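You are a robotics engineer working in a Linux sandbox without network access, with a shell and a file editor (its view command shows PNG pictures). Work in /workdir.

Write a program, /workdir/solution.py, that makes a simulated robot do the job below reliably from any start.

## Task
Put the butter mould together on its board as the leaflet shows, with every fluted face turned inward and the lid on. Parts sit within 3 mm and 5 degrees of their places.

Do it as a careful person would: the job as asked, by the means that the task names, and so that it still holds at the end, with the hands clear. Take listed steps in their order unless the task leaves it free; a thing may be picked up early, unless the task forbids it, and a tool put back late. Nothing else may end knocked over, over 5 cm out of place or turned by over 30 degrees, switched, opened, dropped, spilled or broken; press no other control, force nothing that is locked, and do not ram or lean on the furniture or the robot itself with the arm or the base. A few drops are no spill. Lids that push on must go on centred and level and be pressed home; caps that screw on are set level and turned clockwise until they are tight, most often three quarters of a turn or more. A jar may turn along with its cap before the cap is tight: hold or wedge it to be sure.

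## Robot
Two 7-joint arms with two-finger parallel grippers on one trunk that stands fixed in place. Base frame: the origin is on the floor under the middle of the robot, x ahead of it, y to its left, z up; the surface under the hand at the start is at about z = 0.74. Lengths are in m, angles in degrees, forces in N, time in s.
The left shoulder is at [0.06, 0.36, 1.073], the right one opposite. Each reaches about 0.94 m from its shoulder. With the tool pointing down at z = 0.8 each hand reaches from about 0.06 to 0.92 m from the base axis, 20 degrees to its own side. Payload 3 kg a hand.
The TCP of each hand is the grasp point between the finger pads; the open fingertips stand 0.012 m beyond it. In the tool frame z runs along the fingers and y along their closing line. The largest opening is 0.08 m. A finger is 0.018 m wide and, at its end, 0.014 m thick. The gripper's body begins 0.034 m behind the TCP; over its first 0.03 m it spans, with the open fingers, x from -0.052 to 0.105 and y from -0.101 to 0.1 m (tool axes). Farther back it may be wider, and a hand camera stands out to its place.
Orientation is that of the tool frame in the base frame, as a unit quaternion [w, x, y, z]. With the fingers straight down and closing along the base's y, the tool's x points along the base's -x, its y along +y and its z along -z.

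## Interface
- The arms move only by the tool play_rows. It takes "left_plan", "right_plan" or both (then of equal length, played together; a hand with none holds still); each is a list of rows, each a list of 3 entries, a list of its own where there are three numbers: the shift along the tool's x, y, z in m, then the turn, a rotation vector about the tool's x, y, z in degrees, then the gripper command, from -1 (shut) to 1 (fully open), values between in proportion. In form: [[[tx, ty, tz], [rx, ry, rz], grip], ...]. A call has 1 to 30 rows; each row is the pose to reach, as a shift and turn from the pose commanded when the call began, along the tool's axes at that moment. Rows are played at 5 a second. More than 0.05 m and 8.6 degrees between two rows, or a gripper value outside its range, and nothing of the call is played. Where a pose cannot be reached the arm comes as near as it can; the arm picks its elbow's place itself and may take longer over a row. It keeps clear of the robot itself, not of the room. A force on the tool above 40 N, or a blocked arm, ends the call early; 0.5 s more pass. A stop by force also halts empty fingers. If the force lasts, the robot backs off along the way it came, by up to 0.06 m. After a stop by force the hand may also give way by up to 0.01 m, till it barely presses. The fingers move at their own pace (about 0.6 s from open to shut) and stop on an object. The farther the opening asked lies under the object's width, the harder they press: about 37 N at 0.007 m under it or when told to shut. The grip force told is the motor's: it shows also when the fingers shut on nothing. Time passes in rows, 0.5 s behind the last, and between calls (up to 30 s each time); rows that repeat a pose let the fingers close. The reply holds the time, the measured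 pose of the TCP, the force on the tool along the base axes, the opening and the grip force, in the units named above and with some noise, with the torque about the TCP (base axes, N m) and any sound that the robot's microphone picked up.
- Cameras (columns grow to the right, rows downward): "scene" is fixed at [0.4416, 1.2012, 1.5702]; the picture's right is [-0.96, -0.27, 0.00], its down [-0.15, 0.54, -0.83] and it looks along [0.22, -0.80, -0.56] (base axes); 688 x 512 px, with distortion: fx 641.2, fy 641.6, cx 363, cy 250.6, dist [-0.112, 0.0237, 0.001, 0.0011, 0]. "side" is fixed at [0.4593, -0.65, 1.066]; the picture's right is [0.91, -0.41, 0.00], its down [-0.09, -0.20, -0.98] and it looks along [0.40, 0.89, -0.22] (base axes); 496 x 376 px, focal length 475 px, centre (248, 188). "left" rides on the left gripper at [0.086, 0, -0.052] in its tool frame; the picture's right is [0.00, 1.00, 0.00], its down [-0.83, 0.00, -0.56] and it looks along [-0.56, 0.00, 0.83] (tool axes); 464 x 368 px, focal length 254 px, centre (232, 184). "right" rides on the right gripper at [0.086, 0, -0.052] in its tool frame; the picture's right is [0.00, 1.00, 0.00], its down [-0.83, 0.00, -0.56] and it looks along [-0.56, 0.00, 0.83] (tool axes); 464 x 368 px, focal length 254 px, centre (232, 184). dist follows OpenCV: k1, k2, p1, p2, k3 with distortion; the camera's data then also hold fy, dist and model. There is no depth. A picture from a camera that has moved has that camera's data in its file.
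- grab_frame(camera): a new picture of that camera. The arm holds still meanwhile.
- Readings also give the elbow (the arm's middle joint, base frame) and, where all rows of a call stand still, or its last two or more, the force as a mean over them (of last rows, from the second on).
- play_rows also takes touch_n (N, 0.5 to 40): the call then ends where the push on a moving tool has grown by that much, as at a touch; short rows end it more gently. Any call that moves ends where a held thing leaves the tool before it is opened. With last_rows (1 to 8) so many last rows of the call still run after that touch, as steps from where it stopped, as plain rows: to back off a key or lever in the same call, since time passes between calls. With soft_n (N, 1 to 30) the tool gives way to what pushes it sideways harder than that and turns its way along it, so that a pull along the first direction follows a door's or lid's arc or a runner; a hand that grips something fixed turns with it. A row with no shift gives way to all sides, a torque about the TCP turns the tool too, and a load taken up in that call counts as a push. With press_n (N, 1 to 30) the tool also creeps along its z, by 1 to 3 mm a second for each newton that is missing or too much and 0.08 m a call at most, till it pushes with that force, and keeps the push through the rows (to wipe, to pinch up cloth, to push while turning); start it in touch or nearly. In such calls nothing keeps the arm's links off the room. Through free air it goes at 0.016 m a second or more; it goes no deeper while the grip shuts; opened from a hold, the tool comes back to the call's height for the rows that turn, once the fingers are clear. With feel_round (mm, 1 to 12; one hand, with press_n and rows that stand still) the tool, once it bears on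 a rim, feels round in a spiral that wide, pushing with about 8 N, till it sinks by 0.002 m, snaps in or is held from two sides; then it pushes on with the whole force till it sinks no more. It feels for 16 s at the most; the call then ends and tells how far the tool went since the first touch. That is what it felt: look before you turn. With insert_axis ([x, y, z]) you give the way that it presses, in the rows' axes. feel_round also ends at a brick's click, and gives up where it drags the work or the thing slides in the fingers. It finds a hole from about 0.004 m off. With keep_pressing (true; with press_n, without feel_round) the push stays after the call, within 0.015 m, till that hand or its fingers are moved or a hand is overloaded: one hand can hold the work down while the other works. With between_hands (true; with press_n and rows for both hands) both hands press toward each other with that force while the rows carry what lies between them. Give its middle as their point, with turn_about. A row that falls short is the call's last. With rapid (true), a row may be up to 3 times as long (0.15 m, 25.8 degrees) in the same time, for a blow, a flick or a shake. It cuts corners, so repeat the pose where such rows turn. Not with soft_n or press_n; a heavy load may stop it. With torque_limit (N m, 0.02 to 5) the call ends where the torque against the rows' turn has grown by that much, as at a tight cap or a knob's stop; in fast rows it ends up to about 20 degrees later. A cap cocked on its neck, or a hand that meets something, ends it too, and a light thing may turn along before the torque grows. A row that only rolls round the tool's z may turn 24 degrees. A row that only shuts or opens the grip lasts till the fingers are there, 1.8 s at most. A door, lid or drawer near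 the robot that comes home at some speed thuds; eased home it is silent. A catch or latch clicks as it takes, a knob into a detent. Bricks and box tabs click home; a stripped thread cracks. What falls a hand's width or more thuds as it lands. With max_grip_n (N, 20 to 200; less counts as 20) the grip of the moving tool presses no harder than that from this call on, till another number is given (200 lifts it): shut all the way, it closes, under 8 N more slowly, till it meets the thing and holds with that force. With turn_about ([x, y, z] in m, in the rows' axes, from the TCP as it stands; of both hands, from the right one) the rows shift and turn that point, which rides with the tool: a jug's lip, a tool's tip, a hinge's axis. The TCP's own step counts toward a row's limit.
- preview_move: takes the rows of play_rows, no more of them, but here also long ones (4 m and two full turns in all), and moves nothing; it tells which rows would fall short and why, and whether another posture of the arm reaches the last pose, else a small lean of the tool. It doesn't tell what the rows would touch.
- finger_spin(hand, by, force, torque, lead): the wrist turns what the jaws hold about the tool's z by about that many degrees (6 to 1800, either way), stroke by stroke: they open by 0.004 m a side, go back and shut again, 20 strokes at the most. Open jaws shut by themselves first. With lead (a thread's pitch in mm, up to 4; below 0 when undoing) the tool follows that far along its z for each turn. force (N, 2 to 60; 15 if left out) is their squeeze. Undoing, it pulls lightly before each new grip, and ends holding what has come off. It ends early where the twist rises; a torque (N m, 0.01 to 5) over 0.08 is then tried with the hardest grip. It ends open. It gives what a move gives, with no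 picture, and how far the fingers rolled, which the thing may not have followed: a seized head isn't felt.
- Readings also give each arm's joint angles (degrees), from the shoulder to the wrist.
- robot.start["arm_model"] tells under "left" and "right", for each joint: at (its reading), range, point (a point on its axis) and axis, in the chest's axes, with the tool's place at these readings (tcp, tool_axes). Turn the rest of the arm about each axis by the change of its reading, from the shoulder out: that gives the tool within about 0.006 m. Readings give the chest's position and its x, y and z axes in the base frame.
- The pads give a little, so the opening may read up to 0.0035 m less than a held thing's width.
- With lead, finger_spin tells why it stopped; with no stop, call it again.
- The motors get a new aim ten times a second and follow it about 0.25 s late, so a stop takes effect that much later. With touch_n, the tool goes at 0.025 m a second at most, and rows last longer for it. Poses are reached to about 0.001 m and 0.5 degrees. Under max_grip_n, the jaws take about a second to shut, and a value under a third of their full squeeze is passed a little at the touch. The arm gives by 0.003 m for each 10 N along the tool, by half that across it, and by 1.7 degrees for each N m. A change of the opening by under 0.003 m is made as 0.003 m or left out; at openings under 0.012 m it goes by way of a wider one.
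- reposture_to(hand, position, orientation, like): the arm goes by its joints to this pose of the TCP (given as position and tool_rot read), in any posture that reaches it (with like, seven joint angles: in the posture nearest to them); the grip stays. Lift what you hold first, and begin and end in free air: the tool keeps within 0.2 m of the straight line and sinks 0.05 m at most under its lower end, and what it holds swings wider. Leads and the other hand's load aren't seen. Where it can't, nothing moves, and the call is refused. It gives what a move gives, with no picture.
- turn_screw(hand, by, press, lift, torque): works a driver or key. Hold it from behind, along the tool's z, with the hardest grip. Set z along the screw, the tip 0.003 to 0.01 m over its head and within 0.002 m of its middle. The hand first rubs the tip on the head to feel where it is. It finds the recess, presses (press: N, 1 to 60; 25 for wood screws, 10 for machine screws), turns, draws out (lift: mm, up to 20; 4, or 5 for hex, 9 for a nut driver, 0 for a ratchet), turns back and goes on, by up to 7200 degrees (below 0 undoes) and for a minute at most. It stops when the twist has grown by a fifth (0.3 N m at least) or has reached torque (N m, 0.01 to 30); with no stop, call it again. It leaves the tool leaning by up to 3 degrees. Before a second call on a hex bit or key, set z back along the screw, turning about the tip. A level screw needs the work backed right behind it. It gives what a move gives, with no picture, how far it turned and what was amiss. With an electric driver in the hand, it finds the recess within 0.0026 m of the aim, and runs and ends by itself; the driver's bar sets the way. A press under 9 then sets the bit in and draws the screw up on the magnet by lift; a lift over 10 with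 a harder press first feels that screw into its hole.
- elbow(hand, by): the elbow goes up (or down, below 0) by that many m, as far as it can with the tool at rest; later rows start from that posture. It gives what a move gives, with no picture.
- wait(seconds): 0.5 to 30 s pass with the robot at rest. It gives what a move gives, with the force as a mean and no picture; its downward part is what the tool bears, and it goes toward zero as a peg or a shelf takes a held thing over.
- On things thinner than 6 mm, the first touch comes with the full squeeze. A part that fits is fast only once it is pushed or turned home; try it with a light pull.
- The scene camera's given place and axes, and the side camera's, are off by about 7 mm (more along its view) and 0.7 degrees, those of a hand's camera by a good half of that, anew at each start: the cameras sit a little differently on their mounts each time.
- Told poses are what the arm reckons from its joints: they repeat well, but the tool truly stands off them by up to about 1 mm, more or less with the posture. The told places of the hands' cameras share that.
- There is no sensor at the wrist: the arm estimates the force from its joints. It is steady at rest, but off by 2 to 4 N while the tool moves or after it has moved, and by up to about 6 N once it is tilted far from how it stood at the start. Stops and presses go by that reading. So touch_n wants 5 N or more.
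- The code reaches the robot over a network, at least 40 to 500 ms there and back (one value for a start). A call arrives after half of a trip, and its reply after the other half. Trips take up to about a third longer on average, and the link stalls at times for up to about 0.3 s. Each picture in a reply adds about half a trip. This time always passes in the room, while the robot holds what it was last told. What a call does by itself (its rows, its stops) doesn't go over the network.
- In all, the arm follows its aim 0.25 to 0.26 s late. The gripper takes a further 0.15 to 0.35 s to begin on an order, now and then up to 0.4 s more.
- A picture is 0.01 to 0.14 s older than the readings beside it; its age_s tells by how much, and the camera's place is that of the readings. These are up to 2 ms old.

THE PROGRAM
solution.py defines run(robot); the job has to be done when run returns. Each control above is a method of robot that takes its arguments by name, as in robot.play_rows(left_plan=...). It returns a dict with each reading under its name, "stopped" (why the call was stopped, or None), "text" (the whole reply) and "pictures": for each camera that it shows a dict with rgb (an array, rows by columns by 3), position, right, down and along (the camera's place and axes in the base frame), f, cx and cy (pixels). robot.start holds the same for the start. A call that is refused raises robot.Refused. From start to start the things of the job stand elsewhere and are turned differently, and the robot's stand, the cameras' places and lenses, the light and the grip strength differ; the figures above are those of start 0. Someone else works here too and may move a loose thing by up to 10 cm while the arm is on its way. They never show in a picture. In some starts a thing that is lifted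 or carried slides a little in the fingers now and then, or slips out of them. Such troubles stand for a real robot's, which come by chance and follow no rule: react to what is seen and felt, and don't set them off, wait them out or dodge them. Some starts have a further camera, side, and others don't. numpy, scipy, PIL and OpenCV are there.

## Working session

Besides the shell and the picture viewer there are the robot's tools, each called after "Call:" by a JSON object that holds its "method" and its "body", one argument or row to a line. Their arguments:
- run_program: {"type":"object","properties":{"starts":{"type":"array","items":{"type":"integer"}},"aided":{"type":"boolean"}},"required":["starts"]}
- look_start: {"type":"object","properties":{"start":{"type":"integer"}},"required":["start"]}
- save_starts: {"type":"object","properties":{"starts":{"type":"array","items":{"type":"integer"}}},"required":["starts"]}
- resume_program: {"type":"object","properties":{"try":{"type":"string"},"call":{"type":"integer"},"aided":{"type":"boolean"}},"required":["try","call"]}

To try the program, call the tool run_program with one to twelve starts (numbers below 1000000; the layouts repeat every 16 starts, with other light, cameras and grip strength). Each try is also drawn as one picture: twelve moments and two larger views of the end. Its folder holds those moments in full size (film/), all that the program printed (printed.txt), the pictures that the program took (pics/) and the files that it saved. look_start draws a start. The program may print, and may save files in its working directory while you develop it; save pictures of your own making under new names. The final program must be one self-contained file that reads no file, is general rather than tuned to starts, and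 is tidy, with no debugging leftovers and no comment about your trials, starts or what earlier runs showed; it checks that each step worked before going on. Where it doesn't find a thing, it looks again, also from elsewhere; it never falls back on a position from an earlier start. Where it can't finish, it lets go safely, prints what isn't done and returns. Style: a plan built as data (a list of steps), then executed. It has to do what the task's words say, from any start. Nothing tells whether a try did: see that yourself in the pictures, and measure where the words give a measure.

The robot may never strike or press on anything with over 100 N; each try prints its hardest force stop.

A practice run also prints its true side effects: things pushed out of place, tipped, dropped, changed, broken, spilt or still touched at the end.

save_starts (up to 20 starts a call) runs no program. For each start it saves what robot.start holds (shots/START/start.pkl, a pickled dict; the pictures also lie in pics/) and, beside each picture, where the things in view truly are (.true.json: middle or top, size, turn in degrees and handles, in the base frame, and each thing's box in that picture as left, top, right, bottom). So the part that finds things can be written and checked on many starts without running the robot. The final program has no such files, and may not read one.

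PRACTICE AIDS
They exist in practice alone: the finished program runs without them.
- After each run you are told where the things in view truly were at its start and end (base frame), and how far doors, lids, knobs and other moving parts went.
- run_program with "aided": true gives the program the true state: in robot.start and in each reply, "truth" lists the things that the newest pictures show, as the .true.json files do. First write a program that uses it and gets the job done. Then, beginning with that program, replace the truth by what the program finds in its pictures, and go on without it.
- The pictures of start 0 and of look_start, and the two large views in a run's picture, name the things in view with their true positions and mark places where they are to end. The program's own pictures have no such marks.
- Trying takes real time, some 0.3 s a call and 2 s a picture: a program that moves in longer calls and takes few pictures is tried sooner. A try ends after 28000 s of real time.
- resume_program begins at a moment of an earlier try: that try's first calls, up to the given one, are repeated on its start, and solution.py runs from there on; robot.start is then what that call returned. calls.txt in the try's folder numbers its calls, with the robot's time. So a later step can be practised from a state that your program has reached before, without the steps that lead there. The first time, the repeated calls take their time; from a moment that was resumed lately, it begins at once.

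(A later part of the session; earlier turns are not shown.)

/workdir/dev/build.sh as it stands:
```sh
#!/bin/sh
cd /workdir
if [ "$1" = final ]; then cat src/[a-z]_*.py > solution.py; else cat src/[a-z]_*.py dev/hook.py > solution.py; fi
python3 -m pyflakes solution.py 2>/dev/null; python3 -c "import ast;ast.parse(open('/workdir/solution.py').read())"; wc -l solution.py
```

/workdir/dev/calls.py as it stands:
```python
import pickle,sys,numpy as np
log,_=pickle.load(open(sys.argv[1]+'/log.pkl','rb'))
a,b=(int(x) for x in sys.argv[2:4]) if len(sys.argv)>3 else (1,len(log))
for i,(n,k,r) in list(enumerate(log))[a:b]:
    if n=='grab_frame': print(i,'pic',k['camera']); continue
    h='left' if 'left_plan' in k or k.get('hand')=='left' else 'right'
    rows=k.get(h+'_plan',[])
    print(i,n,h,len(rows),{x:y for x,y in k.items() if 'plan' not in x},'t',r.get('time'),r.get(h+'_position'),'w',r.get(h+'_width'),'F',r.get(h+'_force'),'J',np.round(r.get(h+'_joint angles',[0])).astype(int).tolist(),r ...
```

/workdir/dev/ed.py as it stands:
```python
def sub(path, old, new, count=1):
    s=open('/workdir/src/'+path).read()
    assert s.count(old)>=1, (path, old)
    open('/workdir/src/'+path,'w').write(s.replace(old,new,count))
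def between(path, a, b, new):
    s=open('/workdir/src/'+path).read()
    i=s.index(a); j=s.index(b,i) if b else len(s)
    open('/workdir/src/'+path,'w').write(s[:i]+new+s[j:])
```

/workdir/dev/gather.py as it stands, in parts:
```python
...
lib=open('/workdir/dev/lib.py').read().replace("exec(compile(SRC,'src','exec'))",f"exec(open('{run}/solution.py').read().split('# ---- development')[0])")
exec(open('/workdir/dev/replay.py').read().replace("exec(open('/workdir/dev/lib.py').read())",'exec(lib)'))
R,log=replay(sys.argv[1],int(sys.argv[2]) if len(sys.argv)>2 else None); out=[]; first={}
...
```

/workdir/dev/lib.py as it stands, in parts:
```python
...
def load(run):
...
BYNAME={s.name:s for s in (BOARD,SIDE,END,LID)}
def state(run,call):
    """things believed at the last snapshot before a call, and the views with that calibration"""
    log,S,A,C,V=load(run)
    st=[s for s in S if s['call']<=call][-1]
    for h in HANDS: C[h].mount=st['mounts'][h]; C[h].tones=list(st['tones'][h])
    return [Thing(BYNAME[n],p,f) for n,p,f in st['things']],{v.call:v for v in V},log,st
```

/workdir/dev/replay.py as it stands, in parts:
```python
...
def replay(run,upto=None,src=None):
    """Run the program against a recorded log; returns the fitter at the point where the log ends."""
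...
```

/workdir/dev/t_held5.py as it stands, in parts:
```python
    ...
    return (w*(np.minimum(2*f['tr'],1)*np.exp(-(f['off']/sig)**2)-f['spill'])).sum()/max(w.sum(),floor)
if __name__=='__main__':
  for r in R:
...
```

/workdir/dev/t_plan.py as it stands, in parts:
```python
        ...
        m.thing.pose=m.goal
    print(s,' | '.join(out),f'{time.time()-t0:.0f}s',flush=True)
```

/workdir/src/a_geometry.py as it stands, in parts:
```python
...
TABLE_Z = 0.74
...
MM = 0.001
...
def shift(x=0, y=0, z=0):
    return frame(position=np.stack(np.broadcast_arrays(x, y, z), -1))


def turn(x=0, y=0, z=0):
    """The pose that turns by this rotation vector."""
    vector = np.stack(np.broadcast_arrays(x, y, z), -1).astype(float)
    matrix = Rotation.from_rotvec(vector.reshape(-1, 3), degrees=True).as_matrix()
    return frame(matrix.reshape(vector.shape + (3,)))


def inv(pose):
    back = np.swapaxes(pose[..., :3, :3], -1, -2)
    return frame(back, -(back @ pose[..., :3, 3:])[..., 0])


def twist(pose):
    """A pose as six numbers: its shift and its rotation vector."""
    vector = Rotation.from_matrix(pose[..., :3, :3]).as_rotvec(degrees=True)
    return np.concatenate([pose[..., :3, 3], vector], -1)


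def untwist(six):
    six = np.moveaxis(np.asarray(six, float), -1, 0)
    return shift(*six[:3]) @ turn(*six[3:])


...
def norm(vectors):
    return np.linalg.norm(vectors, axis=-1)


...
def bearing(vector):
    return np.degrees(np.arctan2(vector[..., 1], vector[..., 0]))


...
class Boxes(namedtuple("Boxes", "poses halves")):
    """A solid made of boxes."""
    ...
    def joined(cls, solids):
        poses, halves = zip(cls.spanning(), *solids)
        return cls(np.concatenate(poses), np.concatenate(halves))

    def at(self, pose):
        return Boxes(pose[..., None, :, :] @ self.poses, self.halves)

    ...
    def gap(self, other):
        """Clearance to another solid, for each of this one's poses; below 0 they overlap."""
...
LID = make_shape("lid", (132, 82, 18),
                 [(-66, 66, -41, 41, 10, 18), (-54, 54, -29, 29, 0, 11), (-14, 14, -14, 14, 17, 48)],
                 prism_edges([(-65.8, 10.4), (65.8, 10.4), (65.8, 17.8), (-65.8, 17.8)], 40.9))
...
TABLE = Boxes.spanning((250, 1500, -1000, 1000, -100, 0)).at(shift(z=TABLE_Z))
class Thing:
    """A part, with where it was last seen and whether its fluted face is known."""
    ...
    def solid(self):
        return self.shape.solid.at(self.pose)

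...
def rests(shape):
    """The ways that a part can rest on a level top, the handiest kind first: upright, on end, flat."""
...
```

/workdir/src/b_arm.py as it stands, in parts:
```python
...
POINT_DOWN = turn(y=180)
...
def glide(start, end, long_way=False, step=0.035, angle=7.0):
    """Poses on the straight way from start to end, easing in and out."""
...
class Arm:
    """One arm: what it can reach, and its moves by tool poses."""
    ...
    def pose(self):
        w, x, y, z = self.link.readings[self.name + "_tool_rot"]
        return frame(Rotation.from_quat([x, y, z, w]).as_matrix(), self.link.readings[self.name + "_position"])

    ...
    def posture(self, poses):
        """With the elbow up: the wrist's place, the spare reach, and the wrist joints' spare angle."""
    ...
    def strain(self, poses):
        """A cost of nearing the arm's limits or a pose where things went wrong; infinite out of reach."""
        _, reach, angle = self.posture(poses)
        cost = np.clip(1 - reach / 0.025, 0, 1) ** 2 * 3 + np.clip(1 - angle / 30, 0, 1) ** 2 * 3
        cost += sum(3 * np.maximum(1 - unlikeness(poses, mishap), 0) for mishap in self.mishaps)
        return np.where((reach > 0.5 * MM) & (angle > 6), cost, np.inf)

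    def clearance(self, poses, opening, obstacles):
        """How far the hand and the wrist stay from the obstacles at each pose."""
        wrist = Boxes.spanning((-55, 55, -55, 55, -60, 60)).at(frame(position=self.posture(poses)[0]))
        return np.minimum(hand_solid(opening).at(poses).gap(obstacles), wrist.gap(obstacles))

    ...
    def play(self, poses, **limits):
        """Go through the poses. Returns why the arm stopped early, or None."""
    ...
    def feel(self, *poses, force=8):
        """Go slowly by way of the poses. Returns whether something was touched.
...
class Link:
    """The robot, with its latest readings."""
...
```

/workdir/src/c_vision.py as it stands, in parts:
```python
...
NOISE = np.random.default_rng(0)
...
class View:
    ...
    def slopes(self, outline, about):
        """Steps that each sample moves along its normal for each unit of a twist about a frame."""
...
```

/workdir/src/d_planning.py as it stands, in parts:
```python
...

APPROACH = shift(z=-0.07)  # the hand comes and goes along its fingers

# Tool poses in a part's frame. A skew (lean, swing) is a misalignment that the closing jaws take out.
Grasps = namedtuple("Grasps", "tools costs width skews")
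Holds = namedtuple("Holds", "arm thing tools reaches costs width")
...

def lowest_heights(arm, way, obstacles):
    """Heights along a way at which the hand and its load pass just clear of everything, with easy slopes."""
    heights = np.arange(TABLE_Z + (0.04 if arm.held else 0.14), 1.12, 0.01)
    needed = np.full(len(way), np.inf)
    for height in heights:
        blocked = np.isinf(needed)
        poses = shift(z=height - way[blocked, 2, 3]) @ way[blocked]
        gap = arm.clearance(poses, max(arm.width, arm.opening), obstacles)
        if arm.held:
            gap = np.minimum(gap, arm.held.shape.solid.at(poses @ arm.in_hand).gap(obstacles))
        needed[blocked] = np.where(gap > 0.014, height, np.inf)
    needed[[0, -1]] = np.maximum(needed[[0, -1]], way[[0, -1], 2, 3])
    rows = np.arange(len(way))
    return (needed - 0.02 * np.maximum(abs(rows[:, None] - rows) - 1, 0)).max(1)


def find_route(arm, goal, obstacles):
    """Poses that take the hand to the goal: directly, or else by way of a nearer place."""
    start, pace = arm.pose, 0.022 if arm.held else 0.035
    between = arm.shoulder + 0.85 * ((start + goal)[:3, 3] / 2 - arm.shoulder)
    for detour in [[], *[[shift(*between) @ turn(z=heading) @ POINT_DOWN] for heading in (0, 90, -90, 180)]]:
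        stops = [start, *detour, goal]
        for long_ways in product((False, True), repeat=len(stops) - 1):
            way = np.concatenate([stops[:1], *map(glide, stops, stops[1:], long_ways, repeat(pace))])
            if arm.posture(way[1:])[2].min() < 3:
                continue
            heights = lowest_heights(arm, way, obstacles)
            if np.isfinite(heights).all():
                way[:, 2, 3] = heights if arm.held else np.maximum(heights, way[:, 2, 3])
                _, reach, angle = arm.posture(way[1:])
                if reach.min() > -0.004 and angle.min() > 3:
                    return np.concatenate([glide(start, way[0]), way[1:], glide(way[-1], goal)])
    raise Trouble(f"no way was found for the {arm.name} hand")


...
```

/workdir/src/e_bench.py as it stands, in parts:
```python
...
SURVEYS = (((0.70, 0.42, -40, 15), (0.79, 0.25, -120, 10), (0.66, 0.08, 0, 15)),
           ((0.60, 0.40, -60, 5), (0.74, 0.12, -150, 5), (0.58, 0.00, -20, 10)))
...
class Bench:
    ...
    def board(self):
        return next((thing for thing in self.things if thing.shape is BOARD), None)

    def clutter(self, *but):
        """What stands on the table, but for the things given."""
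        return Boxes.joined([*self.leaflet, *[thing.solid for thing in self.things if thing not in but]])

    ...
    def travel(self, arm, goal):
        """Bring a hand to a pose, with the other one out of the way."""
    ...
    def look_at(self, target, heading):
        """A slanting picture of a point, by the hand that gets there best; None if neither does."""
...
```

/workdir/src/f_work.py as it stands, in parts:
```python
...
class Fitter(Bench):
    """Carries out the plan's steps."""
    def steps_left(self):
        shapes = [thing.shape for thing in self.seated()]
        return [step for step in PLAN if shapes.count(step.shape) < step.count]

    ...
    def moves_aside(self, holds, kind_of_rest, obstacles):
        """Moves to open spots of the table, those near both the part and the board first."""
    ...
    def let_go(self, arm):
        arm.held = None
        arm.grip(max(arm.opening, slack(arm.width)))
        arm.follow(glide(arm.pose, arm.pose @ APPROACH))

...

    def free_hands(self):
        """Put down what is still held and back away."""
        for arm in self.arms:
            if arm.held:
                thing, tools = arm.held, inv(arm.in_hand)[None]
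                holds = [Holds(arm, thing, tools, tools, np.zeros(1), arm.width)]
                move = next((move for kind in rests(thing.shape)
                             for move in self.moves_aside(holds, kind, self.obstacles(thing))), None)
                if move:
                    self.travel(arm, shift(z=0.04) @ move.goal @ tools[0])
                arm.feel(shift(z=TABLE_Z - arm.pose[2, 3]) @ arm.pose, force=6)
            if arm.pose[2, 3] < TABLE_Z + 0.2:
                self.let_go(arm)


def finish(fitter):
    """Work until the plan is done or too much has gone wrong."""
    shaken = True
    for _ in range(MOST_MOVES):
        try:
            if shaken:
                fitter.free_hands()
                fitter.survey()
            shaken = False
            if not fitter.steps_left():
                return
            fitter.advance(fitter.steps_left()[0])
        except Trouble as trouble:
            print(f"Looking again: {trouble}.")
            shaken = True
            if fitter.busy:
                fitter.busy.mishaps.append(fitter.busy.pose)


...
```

Call:
{"method": "run_program", "body": {
  "starts": [28,40,41,42,43,44,45,46,47,48,49,50],
  "aided": true
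}}

```text
start 28: the program ran to its end; ended at 413 s after 160 calls; force stops 0; side effects: none; picture: runs/016_start28/film.png
truly, at the start (base frame, m): mould board middle [0.807, -0.06, 0.75], turned -52.0 degrees; long mould side middle [0.627, 0.207, 0.767], turned -82.0 degrees; long mould side middle [0.8, -0.285, 0.767], turned 118.0 degrees; short mould end middle [0.561, -0.036, 0.764], turned -149.0 degrees; short mould end middle [0.715, 0.254, 0.764], turned -79.0 degrees; mould lid middle [0.924, 0.246, 0.764], turned 118.0 degrees
truly, at the end (base frame, m): mould board middle [0.805, -0.06, 0.75], turned -52.0 degrees; long mould side middle [0.834, -0.038, 0.781], turned -52.0 degrees; long mould side middle [0.778, -0.083, 0.781], turned 128.0 degrees; short mould end middle [0.768, -0.012, 0.784], turned 39.0 degrees; short mould end middle [0.844, -0.108, 0.784], turned -141.0 degrees; mould lid middle [0.805, -0.06, 0.822], turned 128.0 degrees
[17]R:long/up/0 [34]L:long/up/7 [52]R:short/up/0 [73]L:short/up/16 >table [87]R:short/up/1 (slid 20mm 0deg) (slid 6mm 0deg) [112]L:lid/up/3 Looking again: the lid is not where it was.
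[134]L:lid/up/5 
RESULT OK [1.6 1. ]

start 40: the program ran to its end; ended at 499 s after 181 calls; force stops 0; side effects: none; picture: runs/016_start40/film.png
truly, at the start (base frame, m): mould board middle [0.781, 0.048, 0.75], turned -76.0 degrees; long mould side middle [0.673, 0.33, 0.767], turned -74.0 degrees; long mould side middle [0.765, -0.219, 0.767], turned 110.0 degrees; short mould end middle [0.626, -0.058, 0.764], turned -85.0 degrees; short mould end middle [0.829, 0.228, 0.764], turned 11.0 degrees; mould lid middle [0.951, 0.328, 0.764], turned 153.0 degrees
truly, at the end (base frame, m): mould board middle [0.778, 0.053, 0.75], turned -76.0 degrees; long mould side middle [0.743, 0.045, 0.781], turned 104.0 degrees; long mould side middle [0.813, 0.062, 0.781], turned -76.0 degrees; short mould end middle [0.792, -0.006, 0.784], turned -166.0 degrees; short mould end middle [0.763, 0.113, 0.784], turned 13.0 degrees; mould lid middle [0.778, 0.054, 0.822], turned 103.0 degrees; seal middle [0.71, -0.88, 0.747], turned -90.0 degrees
[17]L:long/up/0 [38]R:long/up/17 >table [55]L:long/up/2 Looking again: the long side slipped out of the left hand.
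[82]L:long/up/5 [105]L:short/up/0 [123]R:short/up/1 [147]L:lid/up/8 
RESULT OK [1. 1.]

start 41: the program ran to its end; ended at 263 s after 118 calls; force stops 0; side effects: none; picture: runs/016_start41/film.png
truly, at the start (base frame, m): mould board middle [0.682, 0.093, 0.75], turned -38.0 degrees; long mould side middle [0.656, 0.359, 0.767], turned -118.0 degrees; long mould side middle [0.694, -0.139, 0.767], turned 90.0 degrees; short mould end middle [0.924, 0.132, 0.764], turned -124.0 degrees; short mould end middle [0.765, 0.286, 0.764], turned 88.0 degrees; mould lid middle [0.905, 0.343, 0.764], turned -154.0 degrees
truly, at the end (base frame, m): mould board middle [0.682, 0.098, 0.75], turned -36.0 degrees; long mould side middle [0.704, 0.127, 0.781], turned -36.0 degrees; long mould side middle [0.661, 0.069, 0.781], turned 144.0 degrees; short mould end middle [0.731, 0.062, 0.784], turned -126.0 degrees; short mould end middle [0.633, 0.135, 0.784], turned 54.0 degrees; mould lid middle [0.683, 0.098, 0.822], turned -36.0 degrees; seal middle [0.71, -0.83, 0.747], turned -90.0 degrees
[17]R:long/up/0 [34]L:long/up/0 [53]L:short/up/0 [73]L:short/up/15 [96]L:lid/up/2 
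RESULT OK [1.2 0. ]

start 42: the program ran to its end; ended at 299 s after 129 calls; force stops 0; side effects: none; picture: runs/016_start42/film.png
truly, at the start (base frame, m): mould board middle [0.767, 0.016, 0.75], turned -93.0 degrees; long mould side middle [0.671, 0.281, 0.767], turned -71.0 degrees; long mould side middle [0.835, -0.212, 0.767], turned 97.0 degrees; short mould end middle [0.783, -0.194, 0.764], turned 102.0 degrees; short mould end middle [0.606, -0.007, 0.764], turned -85.0 degrees; mould lid middle [0.801, 0.207, 0.764], turned -87.0 degrees
truly, at the end (base frame, m): mould board middle [0.767, 0.016, 0.75], turned -93.0 degrees; long mould side middle [0.731, 0.017, 0.781], turned 87.0 degrees; long mould side middle [0.803, 0.013, 0.781], turned -93.0 degrees; short mould end middle [0.764, -0.045, 0.784], turned 177.0 degrees; short mould end middle [0.771, 0.076, 0.784], turned -3.0 degrees; mould lid middle [0.768, 0.016, 0.822], turned 86.0 degrees; seal middle [0.71, -0.88, 0.747], turned -90.0 degrees
[17]L:long/up/0 [38]R:long/up/11 [62]R:short/up/0 [82]L:short/up/0 [102]L:lid/up/1 
RESULT OK [1.2 1. ]

start 43: the program ran to its end; ended at 410 s after 144 calls; force stops 0; side effects: mould lid is still touched; picture: runs/016_start43/film.png
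truly, at the start (base frame, m): mould board middle [0.657, 0.071, 0.75], turned -33.0 degrees; long mould side middle [0.631, 0.309, 0.767], turned -91.0 degrees; long mould side middle [0.819, -0.244, 0.767], turned 62.0 degrees; short mould end middle [0.658, -0.193, 0.764], turned -94.0 degrees; short mould end middle [0.707, 0.321, 0.764], turned 117.0 degrees; mould lid middle [0.936, 0.233, 0.764], turned 164.0 degrees
truly, at the end (base frame, m): mould board middle [0.651, 0.07, 0.75], turned -32.0 degrees; long mould side middle [0.671, 0.101, 0.781], turned -32.0 degrees; long mould side middle [0.632, 0.041, 0.781], turned 148.0 degrees; short mould end middle [0.703, 0.039, 0.784], turned -122.0 degrees; short mould end middle [0.6, 0.103, 0.784], turned 58.0 degrees; mould lid middle [0.936, 0.232, 0.779], turned 164.0 degrees; leaflet middle [0.997, -0.054, 0.873], turned -90.0 degrees; seal middle [0.71, -0.88, 0.747], turned -90.0 degrees
[17]L:long/up/0 Looking again: the long side did not go into its seat.
[61]R:long/up/0 [79]R:long/up/0 [95]L:short/up/0 [115]R:short/up/0 [135]L:lid/up/10 Looking again: no way was found for the left hand.
Looking again: no way was found for the left hand.
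Looking again: no way was found for the left hand.
Looking again: no way was found for the left hand.
Looking again: no way was found for the left hand.
Looking again: no way was found for the left hand.
Looking again: no way was found for the left hand.
Looking again: no way was found for the left hand.
Looking again: no way was found for the left hand.
Looking again: no way was found for the left hand.
Looking again: no way was found for the left hand.
Looking again: no way was found for the left hand.
Looking again: no way was found for the left hand.
Looking again: no way was found for the left hand.
Looking again: no way was found for the left hand.
Looking again: no way was found for the left hand.
Looking again: no way was found for the left hand.
Looking again: no way was found for the left hand.
Looking again: no way was found for the left hand.
Looking again: no way was found for the left hand.
Looking again: no way was found for the left hand.
Looking again: no way was found for the left hand.
Looking again: no way was found for the left hand.
Looking again: no way was found for the left hand.
Looking again: no way was found for the left hand.
Looking again: no way was found for the left hand.
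Looking again: no way was found for the left hand.
Looking again: no way was found for the left hand.
Looking again: no way was found for the left hand.
Looking again: no way was found for the left hand.
Looking again: no way was found for the left hand.
Looking again: no way was found for the left hand.
Looking again: no way was found for the left hand.
Looking again: no way was found for the left hand.
Looking again: no way was found for the left hand.
The hands are not back at rest: no way was found for the left hand.
Not done: put the lid on.

RESULT BAD [330.6  16. ]

start 44: the program ran to its end; ended at 321 s after 133 calls; force stops 0; side effects: none; picture: runs/016_start44/film.png
truly, at the start (base frame, m): mould board middle [0.807, -0.06, 0.75], turned -52.0 degrees; long mould side middle [0.627, 0.207, 0.767], turned -82.0 degrees; long mould side middle [0.8, -0.285, 0.767], turned 118.0 degrees; short mould end middle [0.561, -0.036, 0.764], turned -149.0 degrees; short mould end middle [0.715, 0.254, 0.764], turned -79.0 degrees; mould lid middle [0.924, 0.246, 0.764], turned 118.0 degrees
truly, at the end (base frame, m): mould board middle [0.804, -0.06, 0.75], turned -52.0 degrees; long mould side middle [0.832, -0.037, 0.781], turned -51.0 degrees; long mould side middle [0.776, -0.082, 0.781], turned 129.0 degrees; short mould end middle [0.767, -0.012, 0.784], turned 38.0 degrees; short mould end middle [0.842, -0.107, 0.784], turned -142.0 degrees; mould lid middle [0.804, -0.06, 0.822], turned 128.0 degrees
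[17]R:long/up/0 (slid 15mm 0deg) [34]L:long/up/7 [52]R:short/up/0 [73]L:short/up/16 >table [88]R:short/up/1 [109]L:lid/up/4 
RESULT OK [1.2 1. ]

start 45: the program ran to its end; ended at 281 s after 121 calls; force stops 0; side effects: none; picture: runs/016_start45/film.png
truly, at the start (base frame, m): mould board middle [0.587, -0.113, 0.75], turned 76.0 degrees; long mould side middle [0.603, 0.262, 0.767], turned -74.0 degrees; long mould side middle [0.811, -0.224, 0.767], turned 45.0 degrees; short mould end middle [0.768, -0.065, 0.764], turned -18.0 degrees; short mould end middle [0.624, 0.102, 0.764], turned -77.0 degrees; mould lid middle [0.806, 0.322, 0.764], turned -166.0 degrees
truly, at the end (base frame, m): mould board middle [0.587, -0.113, 0.75], turned 77.0 degrees; long mould side middle [0.622, -0.121, 0.781], turned -103.0 degrees; long mould side middle [0.552, -0.104, 0.781], turned 77.0 degrees; short mould end middle [0.601, -0.053, 0.784], turned -13.0 degrees; short mould end middle [0.572, -0.172, 0.784], turned 167.0 degrees; mould lid middle [0.587, -0.112, 0.822], turned -103.0 degrees; seal middle [0.71, -0.88, 0.747], turned -90.0 degrees
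[17]L:long/up/0 [36]R:long/up/0 [56]R:short/up/0 [74]R:short/up/0 [95]L:lid/up/0 
RESULT OK [1.4 0. ]

start 46: the program ran to its end; ended at 390 s after 145 calls; force stops 0; side effects: none; picture: runs/016_start46/film.png
truly, at the start (base frame, m): mould board middle [0.603, 0.038, 0.75], turned -55.0 degrees; long mould side middle [0.734, 0.293, 0.767], turned -61.0 degrees; long mould side middle [0.699, -0.214, 0.767], turned 75.0 degrees; short mould end middle [0.88, -0.101, 0.764], turned -63.0 degrees; short mould end middle [0.829, 0.203, 0.764], turned 119.0 degrees; mould lid middle [0.855, 0.348, 0.764], turned 95.0 degrees
truly, at the end (base frame, m): mould board middle [0.602, 0.039, 0.75], turned -55.0 degrees; long mould side middle [0.572, 0.018, 0.781], turned 126.0 degrees; long mould side middle [0.631, 0.06, 0.781], turned -54.0 degrees; short mould end middle [0.637, -0.011, 0.784], turned -145.0 degrees; short mould end middle [0.566, 0.088, 0.784], turned 36.0 degrees; mould lid middle [0.603, 0.039, 0.822], turned 125.0 degrees; seal middle [0.71, -0.88, 0.747], turned -90.0 degrees
[17]R:long/up/0 [33]L:long/up/2 [55]L:short/up/0 [74]R:short/up/7 [96]L:lid/up/1 Looking again: the lid is not where it was.
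[121]L:lid/up/1 
RESULT OK [1.4 1. ]

start 47: the program ran to its end; ended at 294 s after 136 calls; force stops 0; side effects: none; picture: runs/016_start47/film.png
truly, at the start (base frame, m): mould board middle [0.656, -0.027, 0.75], turned -11.0 degrees; long mould side middle [0.714, 0.169, 0.767], turned -94.0 degrees; long mould side middle [0.759, -0.283, 0.767], turned 96.0 degrees; short mould end middle [0.892, -0.185, 0.764], turned 128.0 degrees; short mould end middle [0.588, 0.194, 0.764], turned 166.0 degrees; mould lid middle [0.817, 0.299, 0.764], turned 53.0 degrees
truly, at the end (base frame, m): mould board middle [0.654, -0.026, 0.75], turned -11.0 degrees; long mould side middle [0.648, -0.062, 0.781], turned 169.0 degrees; long mould side middle [0.661, 0.009, 0.781], turned -11.0 degrees; short mould end middle [0.714, -0.038, 0.784], turned -101.0 degrees; short mould end middle [0.594, -0.014, 0.784], turned 79.0 degrees; mould lid middle [0.655, -0.027, 0.822], turned 169.0 degrees
[17]R:long/up/0 [36]L:long/up/0 [55]R:short/up/0 [83]R:short/up/6 [105]L:lid/up/0 
RESULT OK [1.4 0. ]

start 48: the program ran to its end; ended at 303 s after 123 calls; force stops 0; side effects: none; picture: runs/016_start48/film.png
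truly, at the start (base frame, m): mould board middle [0.73, 0.197, 0.75], turned -179.0 degrees; long mould side middle [0.674, 0.385, 0.767], turned -95.0 degrees; long mould side middle [0.768, -0.098, 0.767], turned 47.0 degrees; short mould end middle [0.897, 0.047, 0.764], turned -149.0 degrees; short mould end middle [0.74, 0.055, 0.764], turned -130.0 degrees; mould lid middle [0.804, 0.472, 0.764], turned -99.0 degrees
truly, at the end (base frame, m): mould board middle [0.729, 0.198, 0.75], turned -180.0 degrees; long mould side middle [0.729, 0.162, 0.781], turned -180.0 degrees; long mould side middle [0.729, 0.234, 0.781], turned 0.0 degrees; short mould end middle [0.667, 0.198, 0.784], turned 91.0 degrees; short mould end middle [0.79, 0.198, 0.784], turned -89.0 degrees; mould lid middle [0.729, 0.199, 0.822], turned -179.0 degrees; seal middle [0.71, -0.78, 0.747], turned -90.0 degrees
[17]L:long/up/0 [35]L:long/up/4 [54]L:short/up/0 [73]L:short/up/15 [101]L:lid/up/0 
RESULT OK [1. 1.]

start 49: the program ran to its end; ended at 333 s after 137 calls; force stops 0; side effects: none; picture: runs/016_start49/film.png
truly, at the start (base frame, m): mould board middle [0.791, -0.039, 0.75], turned 70.0 degrees; long mould side middle [0.769, 0.241, 0.767], turned -85.0 degrees; long mould side middle [0.84, -0.327, 0.767], turned 87.0 degrees; short mould end middle [0.76, -0.341, 0.764], turned -37.0 degrees; short mould end middle [0.607, 0.076, 0.764], turned 144.0 degrees; mould lid middle [0.864, 0.251, 0.764], turned 107.0 degrees
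truly, at the end (base frame, m): mould board middle [0.789, -0.039, 0.75], turned 70.0 degrees; long mould side middle [0.823, -0.051, 0.781], turned -110.0 degrees; long mould side middle [0.756, -0.026, 0.781], turned 70.0 degrees; short mould end middle [0.768, -0.096, 0.784], turned 160.0 degrees; short mould end middle [0.811, 0.019, 0.784], turned -20.0 degrees; mould lid middle [0.79, -0.038, 0.822], turned 70.0 degrees
[19]R:long/up/0 [35]L:long/up/17 >table [50]R:long/up/2 [71]R:short/up/0 (slid 17mm 0deg) [92]L:short/up/1 [113]L:lid/up/1 
RESULT OK [1.4 0. ]

start 50: the program ran to its end; ended at 354 s after 128 calls; force stops 0; side effects: none; picture: runs/016_start50/film.png
truly, at the start (base frame, m): mould board middle [0.775, 0.024, 0.75], turned 167.0 degrees; long mould side middle [0.845, 0.296, 0.767], turned -72.0 degrees; long mould side middle [0.843, -0.268, 0.767], turned 80.0 degrees; short mould end middle [0.667, -0.188, 0.764], turned 100.0 degrees; short mould end middle [0.549, 0.129, 0.764], turned 113.0 degrees; mould lid middle [0.948, 0.266, 0.764], turned 88.0 degrees
truly, at the end (base frame, m): mould board middle [0.773, 0.024, 0.75], turned 167.0 degrees; long mould side middle [0.781, 0.058, 0.781], turned -13.0 degrees; long mould side middle [0.765, -0.012, 0.781], turned 167.0 degrees; short mould end middle [0.833, 0.009, 0.784], turned -103.0 degrees; short mould end middle [0.714, 0.037, 0.784], turned 77.0 degrees; mould lid middle [0.773, 0.024, 0.822], turned -13.0 degrees
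[17]L:long/up/1 [34]R:long/up/2 [52]L:short/up/0 [73]R:short/up/8 [98]L:lid/up/8 
RESULT OK [1.4 0. ]
```

```bash
cd /workdir; export OMP_NUM_THREADS=1; cat dev/replay.py; python3 dev/calls.py runs/016_start43 135 146 | cut -c1-220; cat > /tmp/r43.py <<'E'
import sys
sys.argv=['x','runs/016_start43']
exec(open('/workdir/dev/replay.py').read())
R,log=replay('runs/016_start43',None)
_fr=find_route
class Stop(Exception): pass
def find_route(arm,goal,obs):
    try: return _fr(arm,goal,obs)
    except Trouble:
        pickle.dump((arm.pose,goal,arm.in_hand),open('/tmp/r43.pkl','wb'))
        print(R.i,arm.pose,goal,arm.posture(np.array([arm.pose,goal]))[1:],sep='\n')
        way=np.concatenate([[arm.pose],glide(arm.pose,goal,False,.022)])
        print(arm.posture(way)[1:]); print(lowest_heights(arm,way,obs))
        print(arm.held.shape.solid.at(way@arm.in_hand).gap(obs), arm.clearance(way,arm.width,obs))
        raise Stop
F=Fitter(R)
try: finish(F)
except Stop: pass
E
python3 /tmp/r43.py
```

```text
exec(open('/workdir/dev/lib.py').read())
class Done(Exception): pass
def replay(run,upto=None,src=None):
    """Run the program against a recorded log; returns the fitter at the point where the log ends."""
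    log,_=pickle.load(open(run+'/log.pkl','rb'))
    class R:
        start=log[0][2]; i=0
        class Refused(Exception): pass
        def __getattr__(s,name):
            def f(**k):
                s.i+=1
                if s.i>=len(log) or (upto and s.i>upto): raise Done
                n,k0,r=log[s.i]
                if n!=name: print('diverged at',s.i,n,name); raise Done
                return r
            return f
    return R(),log
_look=Arm.look
SEEN=[]
def look(self):
    v=_look(self); v.rgb=self.link.readings['pictures'][self.name]['rgb']; v.call=self.link.robot.i; SEEN.append(v); return v
Arm.look=look
135 play_rows right 22 {} t 377.9 [0.6168, -0.5801, 1.0487] w 0.0796 F [-0.7, -1.8, 1.4] J [-7, 10, -15, 110, 3, 61, -24]  
136 play_rows right 2 {} t 379.4 [0.6203, -0.5793, 1.0501] w 0.0796 F [-1.7, -1.6, 1.8] J [-7, 10, -15, 109, 3, 61, -24]  
137 play_rows left 22 {} t 385.1 [0.8135, 0.3569, 0.8909] w 0.058 F [-0.4, -2.5, 0.8] J [-8, 40, 9, 95, 35, 23, 70]  
138 play_rows left 14 {} t 388.9 [0.8929, 0.2634, 0.8259] w 0.058 F [0.6, -1.0, 1.9] J [-1, 62, 13, 70, 51, 16, 99]  
139 pic left
140 play_rows left 19 {'touch_n': 10} t 394.6 [0.9331, 0.2337, 0.777] w 0.058 F [-0.6, -0.4, 2.3] J [6, 82, 6, 40, 43, 24, 114]  
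141 pic left
142 play_rows left 4 {} t 397.6 [0.9336, 0.2337, 0.7771] w 0.0274 F [-0.5, -0.9, 2.9] J [5, 83, 6, 39, 43, 25, 114]  
143 play_rows left 2 {} t 399.0 [0.9337, 0.2339, 0.7922] w 0.0274 F [0.5, -0.9, 0.0] J [5, 79, 6, 44, 44, 23, 113]  
Looking again: the long side did not go into its seat.
143
[[ 0.574 -0.583  0.575  0.934]
 [-0.409 -0.813 -0.415  0.234]
 [ 0.709  0.003 -0.705  0.792]
 [ 0.     0.     0.     1.   ]]
[[ 0.435 -0.788  0.435  0.649]
 [-0.557 -0.616 -0.557  0.073]
 [ 0.707  0.    -0.707  0.859]
 [ 0.     0.     0.     1.   ]]
(array([0.006, 0.186]), array([ 9.826, 16.4  ]))
(array([0.006, 0.011, 0.022, 0.033, 0.044, 0.054, 0.065, 0.075, 0.086, 0.097, 0.108, 0.119, 0.13 , 0.14 , 0.151, 0.162, 0.172, 0.182, 0.186]), array([ 9.826, 13.357, 21.028, 27.735, 30.904, 29.794, 28.946, 28.279, 27.744, 27.315, 26.969, 26.691, 26.465, 24.57 , 22.596, 20.712, 18.889, 17.106, 16.4  ]))
[0.99 0.99 0.98 0.96 0.94 0.92 0.9  0.88 0.86 0.84 0.85 0.86 0.86 0.86 0.86 0.86 0.86 0.86 0.86]
[ 0.009  0.005 -0.006 -0.016 -0.021 -0.008  0.005  0.018  0.03   0.038  0.027  0.011  0.003 -0.003  0.001  0.005  0.009  0.013  0.014] [0.03  0.029 0.024 0.03  0.041 0.047 0.039 0.03  0.03  0.028 0.031 0.028 0.021 0.019 0.023 0.027 0.03  0.03  0.032]
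```

```bash
cd /workdir; export OMP_NUM_THREADS=1; python3 - <<'E'
import pickle,numpy as np
for run,a,b in (('28',100,122),('46',88,108)):
    log,_=pickle.load(open(f'/workdir/runs/016_start{run}/log.pkl','rb'))
    for i in [0,*range(a,b)]:
        t=log[i][2].get('truth')
        if t and log[i][0] in('grab_frame','start'):
            print(run,i,[(x['centre'],x['yaw']) for x in t if x['name']=='mould lid'])
E
python3 dev/rp.py runs/016_start43 42 30 | tail -22
```

```text
28 0 [([0.924, 0.246, 0.764], 118.0)]
28 101 [([0.924, 0.246, 0.764], 118.0)]
28 103 [([0.924, 0.246, 0.764], 118.0)]
28 105 [([0.924, 0.246, 0.764], 118.0)]
28 111 [([0.924, 0.246, 0.764], 118.0)]
28 115 [([0.898, 0.318, 0.764], 117.0)]
28 120 [([0.898, 0.318, 0.764], 117.0)]
46 0 [([0.855, 0.348, 0.764], 95.0)]
46 88 [([0.855, 0.348, 0.764], 95.0)]
46 95 [([0.855, 0.348, 0.764], 95.0)]
46 100 [([0.855, 0.348, 0.764], 95.0)]
46 102 [([0.843, 0.269, 0.764], 96.0)]
46 107 [([0.843, 0.269, 0.764], 96.0)]
20 track long side True [ 0.92 80.  ] [ 0.1 -0.3 -0.  -0.  -0.  -0.2]
22 track long side True [ 0.96 46.  ] [ 0.8 -0.1 -0.   0.   0.   0.1]
28 track mould True [  0.74 133.  ] [ 2.  -1.1  0.  -0.   0.   0.1]
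31 feel True [-0.   2.   2.8 -0.3 -0.   0.2] [0.4, 0.4, 1.8] [-0.14  0.1  -0.98]
34 track mould True [  0.75 130.  ] [ 1.6  0.9 -0.  -0.   0.   0.3]
36 feel False [ 0.   0.7  2.7 -0.1  0.3  0.1] [-1.0, -3.3, 6.7] [-0.14  0.09 -0.99]
Looking again: the long side did not go into its seat.
42 feel True [ -91.8 -108.5  -15.     0.1   -0.3    2.2] [-1.1, -1.2, 1.9] [ 0.16 -0.09 -0.98]
```

```bash
cd /workdir; export OMP_NUM_THREADS=1; python3 - <<'E'
exec(open('/workdir/dev/ed.py').read())
between('d_planning.py','def find_route(','        stops = [start','''def detours(arm, start, goal):
    """Stops on the way to try: none, then one nearer the shoulder, then ever farther off either end."""
    yield []
    between = arm.shoulder + 0.85 * ((start + goal)[:3, 3] / 2 - arm.shoulder)
    for heading in (0, 90, -90, 180):
        yield [shift(*between) @ turn(z=heading) @ POINT_DOWN]
    for spread in np.linspace(0.03, 0.15, 40):
        stops = np.array([shift(*NOISE.normal((-spread, 0), spread)) @ end for end in (start, goal)])
        stops = stops[np.isfinite(arm.strain(stops))]
        yield from ([stop] for stop in stops)
        if len(stops) == 2:
            yield stops


def find_route(arm, goal, obstacles):
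    """Poses that take the hand and its load to the goal, within reach and clear of the obstacles."""
    start, pace = arm.pose, 0.022 if arm.held else 0.035
    for detour in detours(arm, start, goal):
''')
between('f_work.py','    def free_hands(','def finish(','''    def put_away(self, arm):
        """Put the held part down on an open spot, or else right where it is."""
        thing, tools = arm.held, inv(arm.in_hand)[None]
        holds, obstacles = [Holds(arm, thing, tools, tools, np.zeros(1), arm.width)], self.obstacles(thing)
        moves = (move for kind in rests(thing.shape) for move in self.moves_aside(holds, kind, obstacles))
        for move in islice(moves, 3):
            try:
                self.travel(arm, shift(z=0.04) @ move.goal @ tools[0])
                break
            except Trouble:
                if not arm.held:
                    raise
        arm.feel(shift(z=TABLE_Z - arm.pose[2, 3]) @ arm.pose, force=6)
        self.let_go(arm)

    def free_hands(self):
        """Put down what is still held, and back away from the table."""
        for arm in self.arms:
            if arm.held:
                self.put_away(arm)
            elif arm.pose[2, 3] < TABLE_Z + 0.12:
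                self.let_go(arm)


''')
E
cat > /tmp/r43b.py <<'E'
exec(open('/workdir/dev/lib.py').read())
things,V,log,st=state('runs/016_start43',140)
class R: start=log[0][2]
L=Link(R)
for n,k,r in log[1:144]: L.readings.update(r)
arm=Arm(L,'left'); arm.opening=0
p,goal,ih=pickle.load(open('/tmp/r43.pkl','rb')); lid=[t for t in things if t.shape is LID][0]
arm.held,arm.in_hand=lid,ih
obs=Boxes.joined([TABLE,*[Boxes(*l) for l in st['leaflet']],*[t.solid for t in things if t is not lid]])
for k in range(5):
    t0=time.time(); w=find_route(arm,goal,obs); print(round(time.time()-t0,1),len(w),w[::3,:3,3].round(2).tolist())
E
python3 /tmp/r43b.py
```

```text
Traceback (most recent call last):
  File "/tmp/r43b.py", line 11, in <module>
    t0=time.time(); w=find_route(arm,goal,obs); print(round(time.time()-t0,1),len(w),w[::3,:3,3].round(2).tolist())
                      ~~~~~~~~~~^^^^^^^^^^^^^^
  File "src", line 1019, in find_route
Trouble: no way was found for the left hand
```

```bash
cd /workdir; export OMP_NUM_THREADS=1; cat >> /tmp/r43b.py <<'E'
E
sed -i 's/^for k in range(5):/for k in range(0):/' /tmp/r43b.py; cat >> /tmp/r43b.py <<'E'
print(st['leaflet'][0][0])
for d in ((-.05,0),(-.05,.03),(-.1,0),(-.1,.05)):
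    stops=[arm.pose,shift(*d)@arm.pose,goal]
    way=np.concatenate([stops[:1],*map(glide,stops,stops[1:],(0,0),repeat(.022))])
    print(d,lowest_heights(arm,way,obs)); print(LID.solid.at(way@ih).gap(obs)[:8],arm.clearance(way,arm.width,obs)[:8])
for z in np.arange(0,.2,.02): print(z.round(2),LID.solid.at(shift(z=[z])@arm.pose@ih).gap(obs),end=' ')
E
python3 /tmp/r43b.py
```

```text
[[[ 0.891  0.     0.454  1.022]
  [ 0.     1.     0.    -0.052]
  [-0.454  0.     0.891  0.853]
  [ 0.     0.     0.     1.   ]]]
(-0.05, 0) [0.99 0.99 0.98 0.96 0.94 0.92 0.9  0.88 0.86 0.84 0.82 0.8  0.82 0.84 0.86 0.86 0.86 0.86 0.86 0.86 0.86 0.86]
[ 0.009  0.009  0.009  0.009  0.009  0.009  0.004 -0.008] [0.03  0.032 0.035 0.035 0.035 0.035 0.037 0.035]
(-0.05, 0.03) [0.99 0.99 0.98 0.96 0.94 0.92 0.9  0.88 0.86 0.84 0.82 0.8  0.8  0.82 0.83 0.85 0.86 0.86 0.86 0.86 0.86 0.86 0.86]
[0.009 0.012 0.015 0.015 0.015 0.015 0.017 0.021] [0.03  0.035 0.035 0.033 0.035 0.035 0.037 0.041]
(-0.1, 0) [0.99 0.99 0.97 0.95 0.93 0.91 0.89 0.87 0.85 0.83 0.81 0.8  0.82 0.83 0.85 0.86 0.86 0.86 0.86 0.86 0.86 0.86]
[0.009 0.009 0.009 0.009 0.009 0.009 0.01  0.015] [0.03  0.033 0.035 0.035 0.033 0.035 0.031 0.035]
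(-0.1, 0.05) [0.99 0.99 0.97 0.95 0.93 0.91 0.89 0.87 0.85 0.83 0.81 0.8  0.8  0.8  0.8  0.82 0.83 0.85 0.86 0.86 0.86 0.86 0.86 0.86 0.86]
[0.009 0.012 0.015 0.015 0.015 0.015 0.015 0.015] [0.03  0.035 0.035 0.033 0.035 0.035 0.035 0.035]
0.0 [0.009] 0.02 [0.009] 0.04 [0.009] 0.06 [0.009] 0.08 [0.009] 0.1 [0.009] 0.12 [0.009] 0.14 [0.009] 0.16 [0.009] 0.18 [0.009] 
```

```bash
cd /workdir; export OMP_NUM_THREADS=1; python3 - <<'E'
exec(open('/workdir/dev/ed.py').read())
between('d_planning.py','def lowest_heights(','def detours(','''def lowest_heights(arm, way, obstacles, margin_at_ends):
    """Heights along a way at which the hand and its load pass just clear of everything, with easy slopes."""
    rows = np.arange(len(way))
    margins = np.minimum(margin_at_ends + 2 * MM * np.minimum(rows, rows[::-1]), MARGIN)
    needed = np.full(len(way), np.inf)
    for height in np.arange(TABLE_Z + (0.04 if arm.held else 0.14), 1.12, 0.01):
        blocked = np.isinf(needed)
        if blocked.any():
            poses = shift(z=height - way[blocked, 2, 3]) @ way[blocked]
            gap = arm.clearance(poses, max(arm.width, arm.opening), obstacles)
            if arm.held:
                gap = np.minimum(gap, arm.held.shape.solid.at(poses @ arm.in_hand).gap(obstacles))
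            needed[blocked] = np.where(gap > margins[blocked], height, np.inf)
    needed[[0, -1]] = np.maximum(needed[[0, -1]], way[[0, -1], 2, 3])
    return (needed - 0.02 * np.maximum(abs(rows[:, None] - rows) - 1, 0)).max(1)


''')
sub('d_planning.py',"    for detour in detours(arm, start, goal):","    for margin_at_ends, detour in product((MARGIN, 0), detours(arm, start, goal)):")
sub('d_planning.py',"heights = lowest_heights(arm, way, obstacles)","heights = lowest_heights(arm, way, obstacles, margin_at_ends)")
sub('d_planning.py',"along its fingers\n","along its fingers\nMARGIN = 0.014  # and keeps this far from things on its way\n")
sub('d_planning.py',"np.linspace(0.03, 0.15, 40)","np.linspace(0.03, 0.15, 30)")
E
sed -i 's/^for k in range(0):/for k in range(4):/; /^print(st/,$d' /tmp/r43b.py; python3 /tmp/r43b.py
```

```text
5.0 25 [[0.93, 0.23, 0.8], [0.93, 0.23, 0.87], [0.93, 0.23, 0.92], [0.88, 0.2, 0.9], [0.83, 0.17, 0.84], [0.77, 0.14, 0.85], [0.72, 0.12, 0.86], [0.67, 0.09, 0.86], [0.65, 0.07, 0.86]]
4.0 25 [[0.93, 0.23, 0.8], [0.93, 0.23, 0.87], [0.93, 0.23, 0.92], [0.88, 0.2, 0.9], [0.83, 0.17, 0.84], [0.77, 0.14, 0.85], [0.72, 0.12, 0.86], [0.67, 0.09, 0.86], [0.65, 0.07, 0.86]]
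3.3 25 [[0.93, 0.23, 0.8], [0.93, 0.23, 0.87], [0.93, 0.23, 0.92], [0.88, 0.2, 0.9], [0.83, 0.17, 0.84], [0.77, 0.14, 0.85], [0.72, 0.12, 0.86], [0.67, 0.09, 0.86], [0.65, 0.07, 0.86]]
5.3 25 [[0.93, 0.23, 0.8], [0.93, 0.23, 0.87], [0.93, 0.23, 0.92], [0.88, 0.2, 0.9], [0.83, 0.17, 0.84], [0.77, 0.14, 0.85], [0.72, 0.12, 0.86], [0.67, 0.09, 0.86], [0.65, 0.07, 0.86]]
```

```bash
cd /workdir; export OMP_NUM_THREADS=1; cat > /tmp/mklay.py <<'E'
exec(open('/workdir/dev/lib.py').read())
out={}
for run in sorted(glob.glob('runs/01[56]_start*')):
    s=int(run.split('start')[1]); log,S=pickle.load(open(run+'/log.pkl','rb'))
    st=[x for x in S if len(x['things'])==6][0]
    out[s%16]=({k:v for k,v in log[0][2].items() if k not in('pictures','truth')},st['things'],st['leaflet'])
pickle.dump(out,open('/workdir/dev/layouts.pkl','wb')); print(len(out))
E
python3 /tmp/mklay.py; cat > dev/mock.py <<'E'
# kinematic mock: planning only
exec(open('/workdir/dev/lib.py').read())
import io,contextlib
LAY=pickle.load(open('/workdir/dev/layouts.pkl','rb'))
class MockRobot:
    class Refused(Exception): pass
    def __init__(s,start): s.start=dict(start); s.r=dict(start); s.F=None; s.calls=0
    def play_rows(s,**k):
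        s.calls+=1
        h='left' if 'left_plan' in k else 'right'; rows=k[h+'_plan']; arm=[a for a in s.F.arms if a.name==h][0]
        P=arm.pose@untwist([r[0]+r[1] for r in rows]); Q=np.concatenate([[arm.pose],P])
        st=twist(inv(Q[:-1])@Q[1:])
        if norm(st[:,:3]).max()>.05 or norm(st[:,3:]).max()>8.6: raise s.Refused('row too long')
        x,y,z,w=Rotation.from_matrix(P[-1,:3,:3]).as_quat()
        o=(rows[-1][2]+1)*.04
        return {h+'_position':P[-1,:3,3].tolist(),h+'_tool_rot':[w,x,y,z],h+'_width':max(o,s.F.w if o==0 else 0),'stopped':None}
Arm.look=lambda self:None
_feel=Arm.feel
class M(Fitter):
    w=0
    def survey(s):
        for arm in sorted(s.arms,key=lambda a:a is not s.busy):
            arm.opening=.08
            for x,y,heading,lean in SURVEYS[0]: s.travel(arm,shift(x,arm.side*y,1.04)@turn(z=arm.side*heading)@POINT_DOWN@turn(y=lean))
    def confirm(s,*a): pass
    def track_held(s,*a): pass
    def track_mould(s,*a): pass
    def face(s,t): t.faced=True
    def take(s,m): s.w=m.width; s.trace.append(f'{m.arm.name[0]}{m.thing.shape.name[:5]}{m.cost:.0f}'); Fitter.take(s,m)
    def drag(s,d):
        s.w=0; s.trace.append('DRAG'); _,arm,t,tools=d; arm.opening=0; s.travel(arm,shift(z=.015)@tools[0]@APPROACH)
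        t.pose=tools[-1]@inv(tools[0])@t.pose; arm.play(np.concatenate([glide(arm.pose,tools[-1]),glide(tools[-1],shift(z=.015)@tools[-1]@APPROACH)]))
    def seat(s,arm,seat,step): t=arm.held; Fitter.seat(s,arm,seat,step); t.pose=s.board.pose@seat
    def put_away(s,arm):
        t=arm.held; arm.feel=lambda *a,**k:arm.play(glide(arm.pose,shift(z=-.04)@arm.pose)); Fitter.put_away(s,arm); del arm.feel
    def inspect(s,t):
        f=bearing(-t.pose[:3,1]); s.look_at(t.middle,f)
def trial(seed,nmoved):
    rng=np.random.default_rng(seed); start,things,leaflet=LAY[seed%16]
    R=MockRobot(start); F=M(R); R.F=F; F.trace=[]; F.leaflet=[Boxes(*l) for l in leaflet]
    F.things=[Thing(BYNAME[n],p.copy(),f) for n,p,f in things]
    for t in F.things:
        if not t.faced: t.pose=t.pose@turn(z=180*rng.integers(2))
    moved=[]
    for t in rng.choice(np.array(F.things,object),nmoved,replace=False):
        for _ in range(50):
            a=rng.uniform(0,6.28); p=shift(*rng.uniform(.04,.1)*np.array([np.cos(a),np.sin(a)]))@t.pose@turn(z=rng.uniform(-10,10))
            if t.shape.solid.at(p).gap(F.clutter(t))>.005 and min(norm(p[:2,3]-arm.shoulder[:2]) for arm in F.arms)<.9: t.pose=p; moved.append((t.shape.name,p[:2,3].round(2).tolist())); break
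    out=io.StringIO(); t0=time.time()
    with contextlib.redirect_stdout(out): finish(F)
    lines=out.getvalue().splitlines()
    if lines or F.steps_left() or len(F.trace)>7: print(seed,'LEFT' if F.steps_left() else 'ok',len(F.steps_left()),moved,*F.trace[:14],sorted(set(lines)),f'{time.time()-t0:.0f}s',flush=True)
    return F
if __name__=='__main__':
    MOST_MOVES=14
    for seed in range(*map(int,sys.argv[1:4])): trial(seed,seed//16%2+1)
    print('done')
E
timeout 560 python3 dev/mock.py 0 80 2 > /tmp/m0.txt 2>&1 & timeout 560 python3 dev/mock.py 1 80 2 > /tmp/m1.txt 2>&1; wait; cat /tmp/m0.txt /tmp/m1.txt | cut -c1-330
```

```text
16
done
done
```

```bash
cd /workdir; export OMP_NUM_THREADS=1; dev/build.sh; nohup python3 dev/mock.py 80 400 1 > /tmp/m0.txt 2>&1 &
```

```text
1526 solution.py
```

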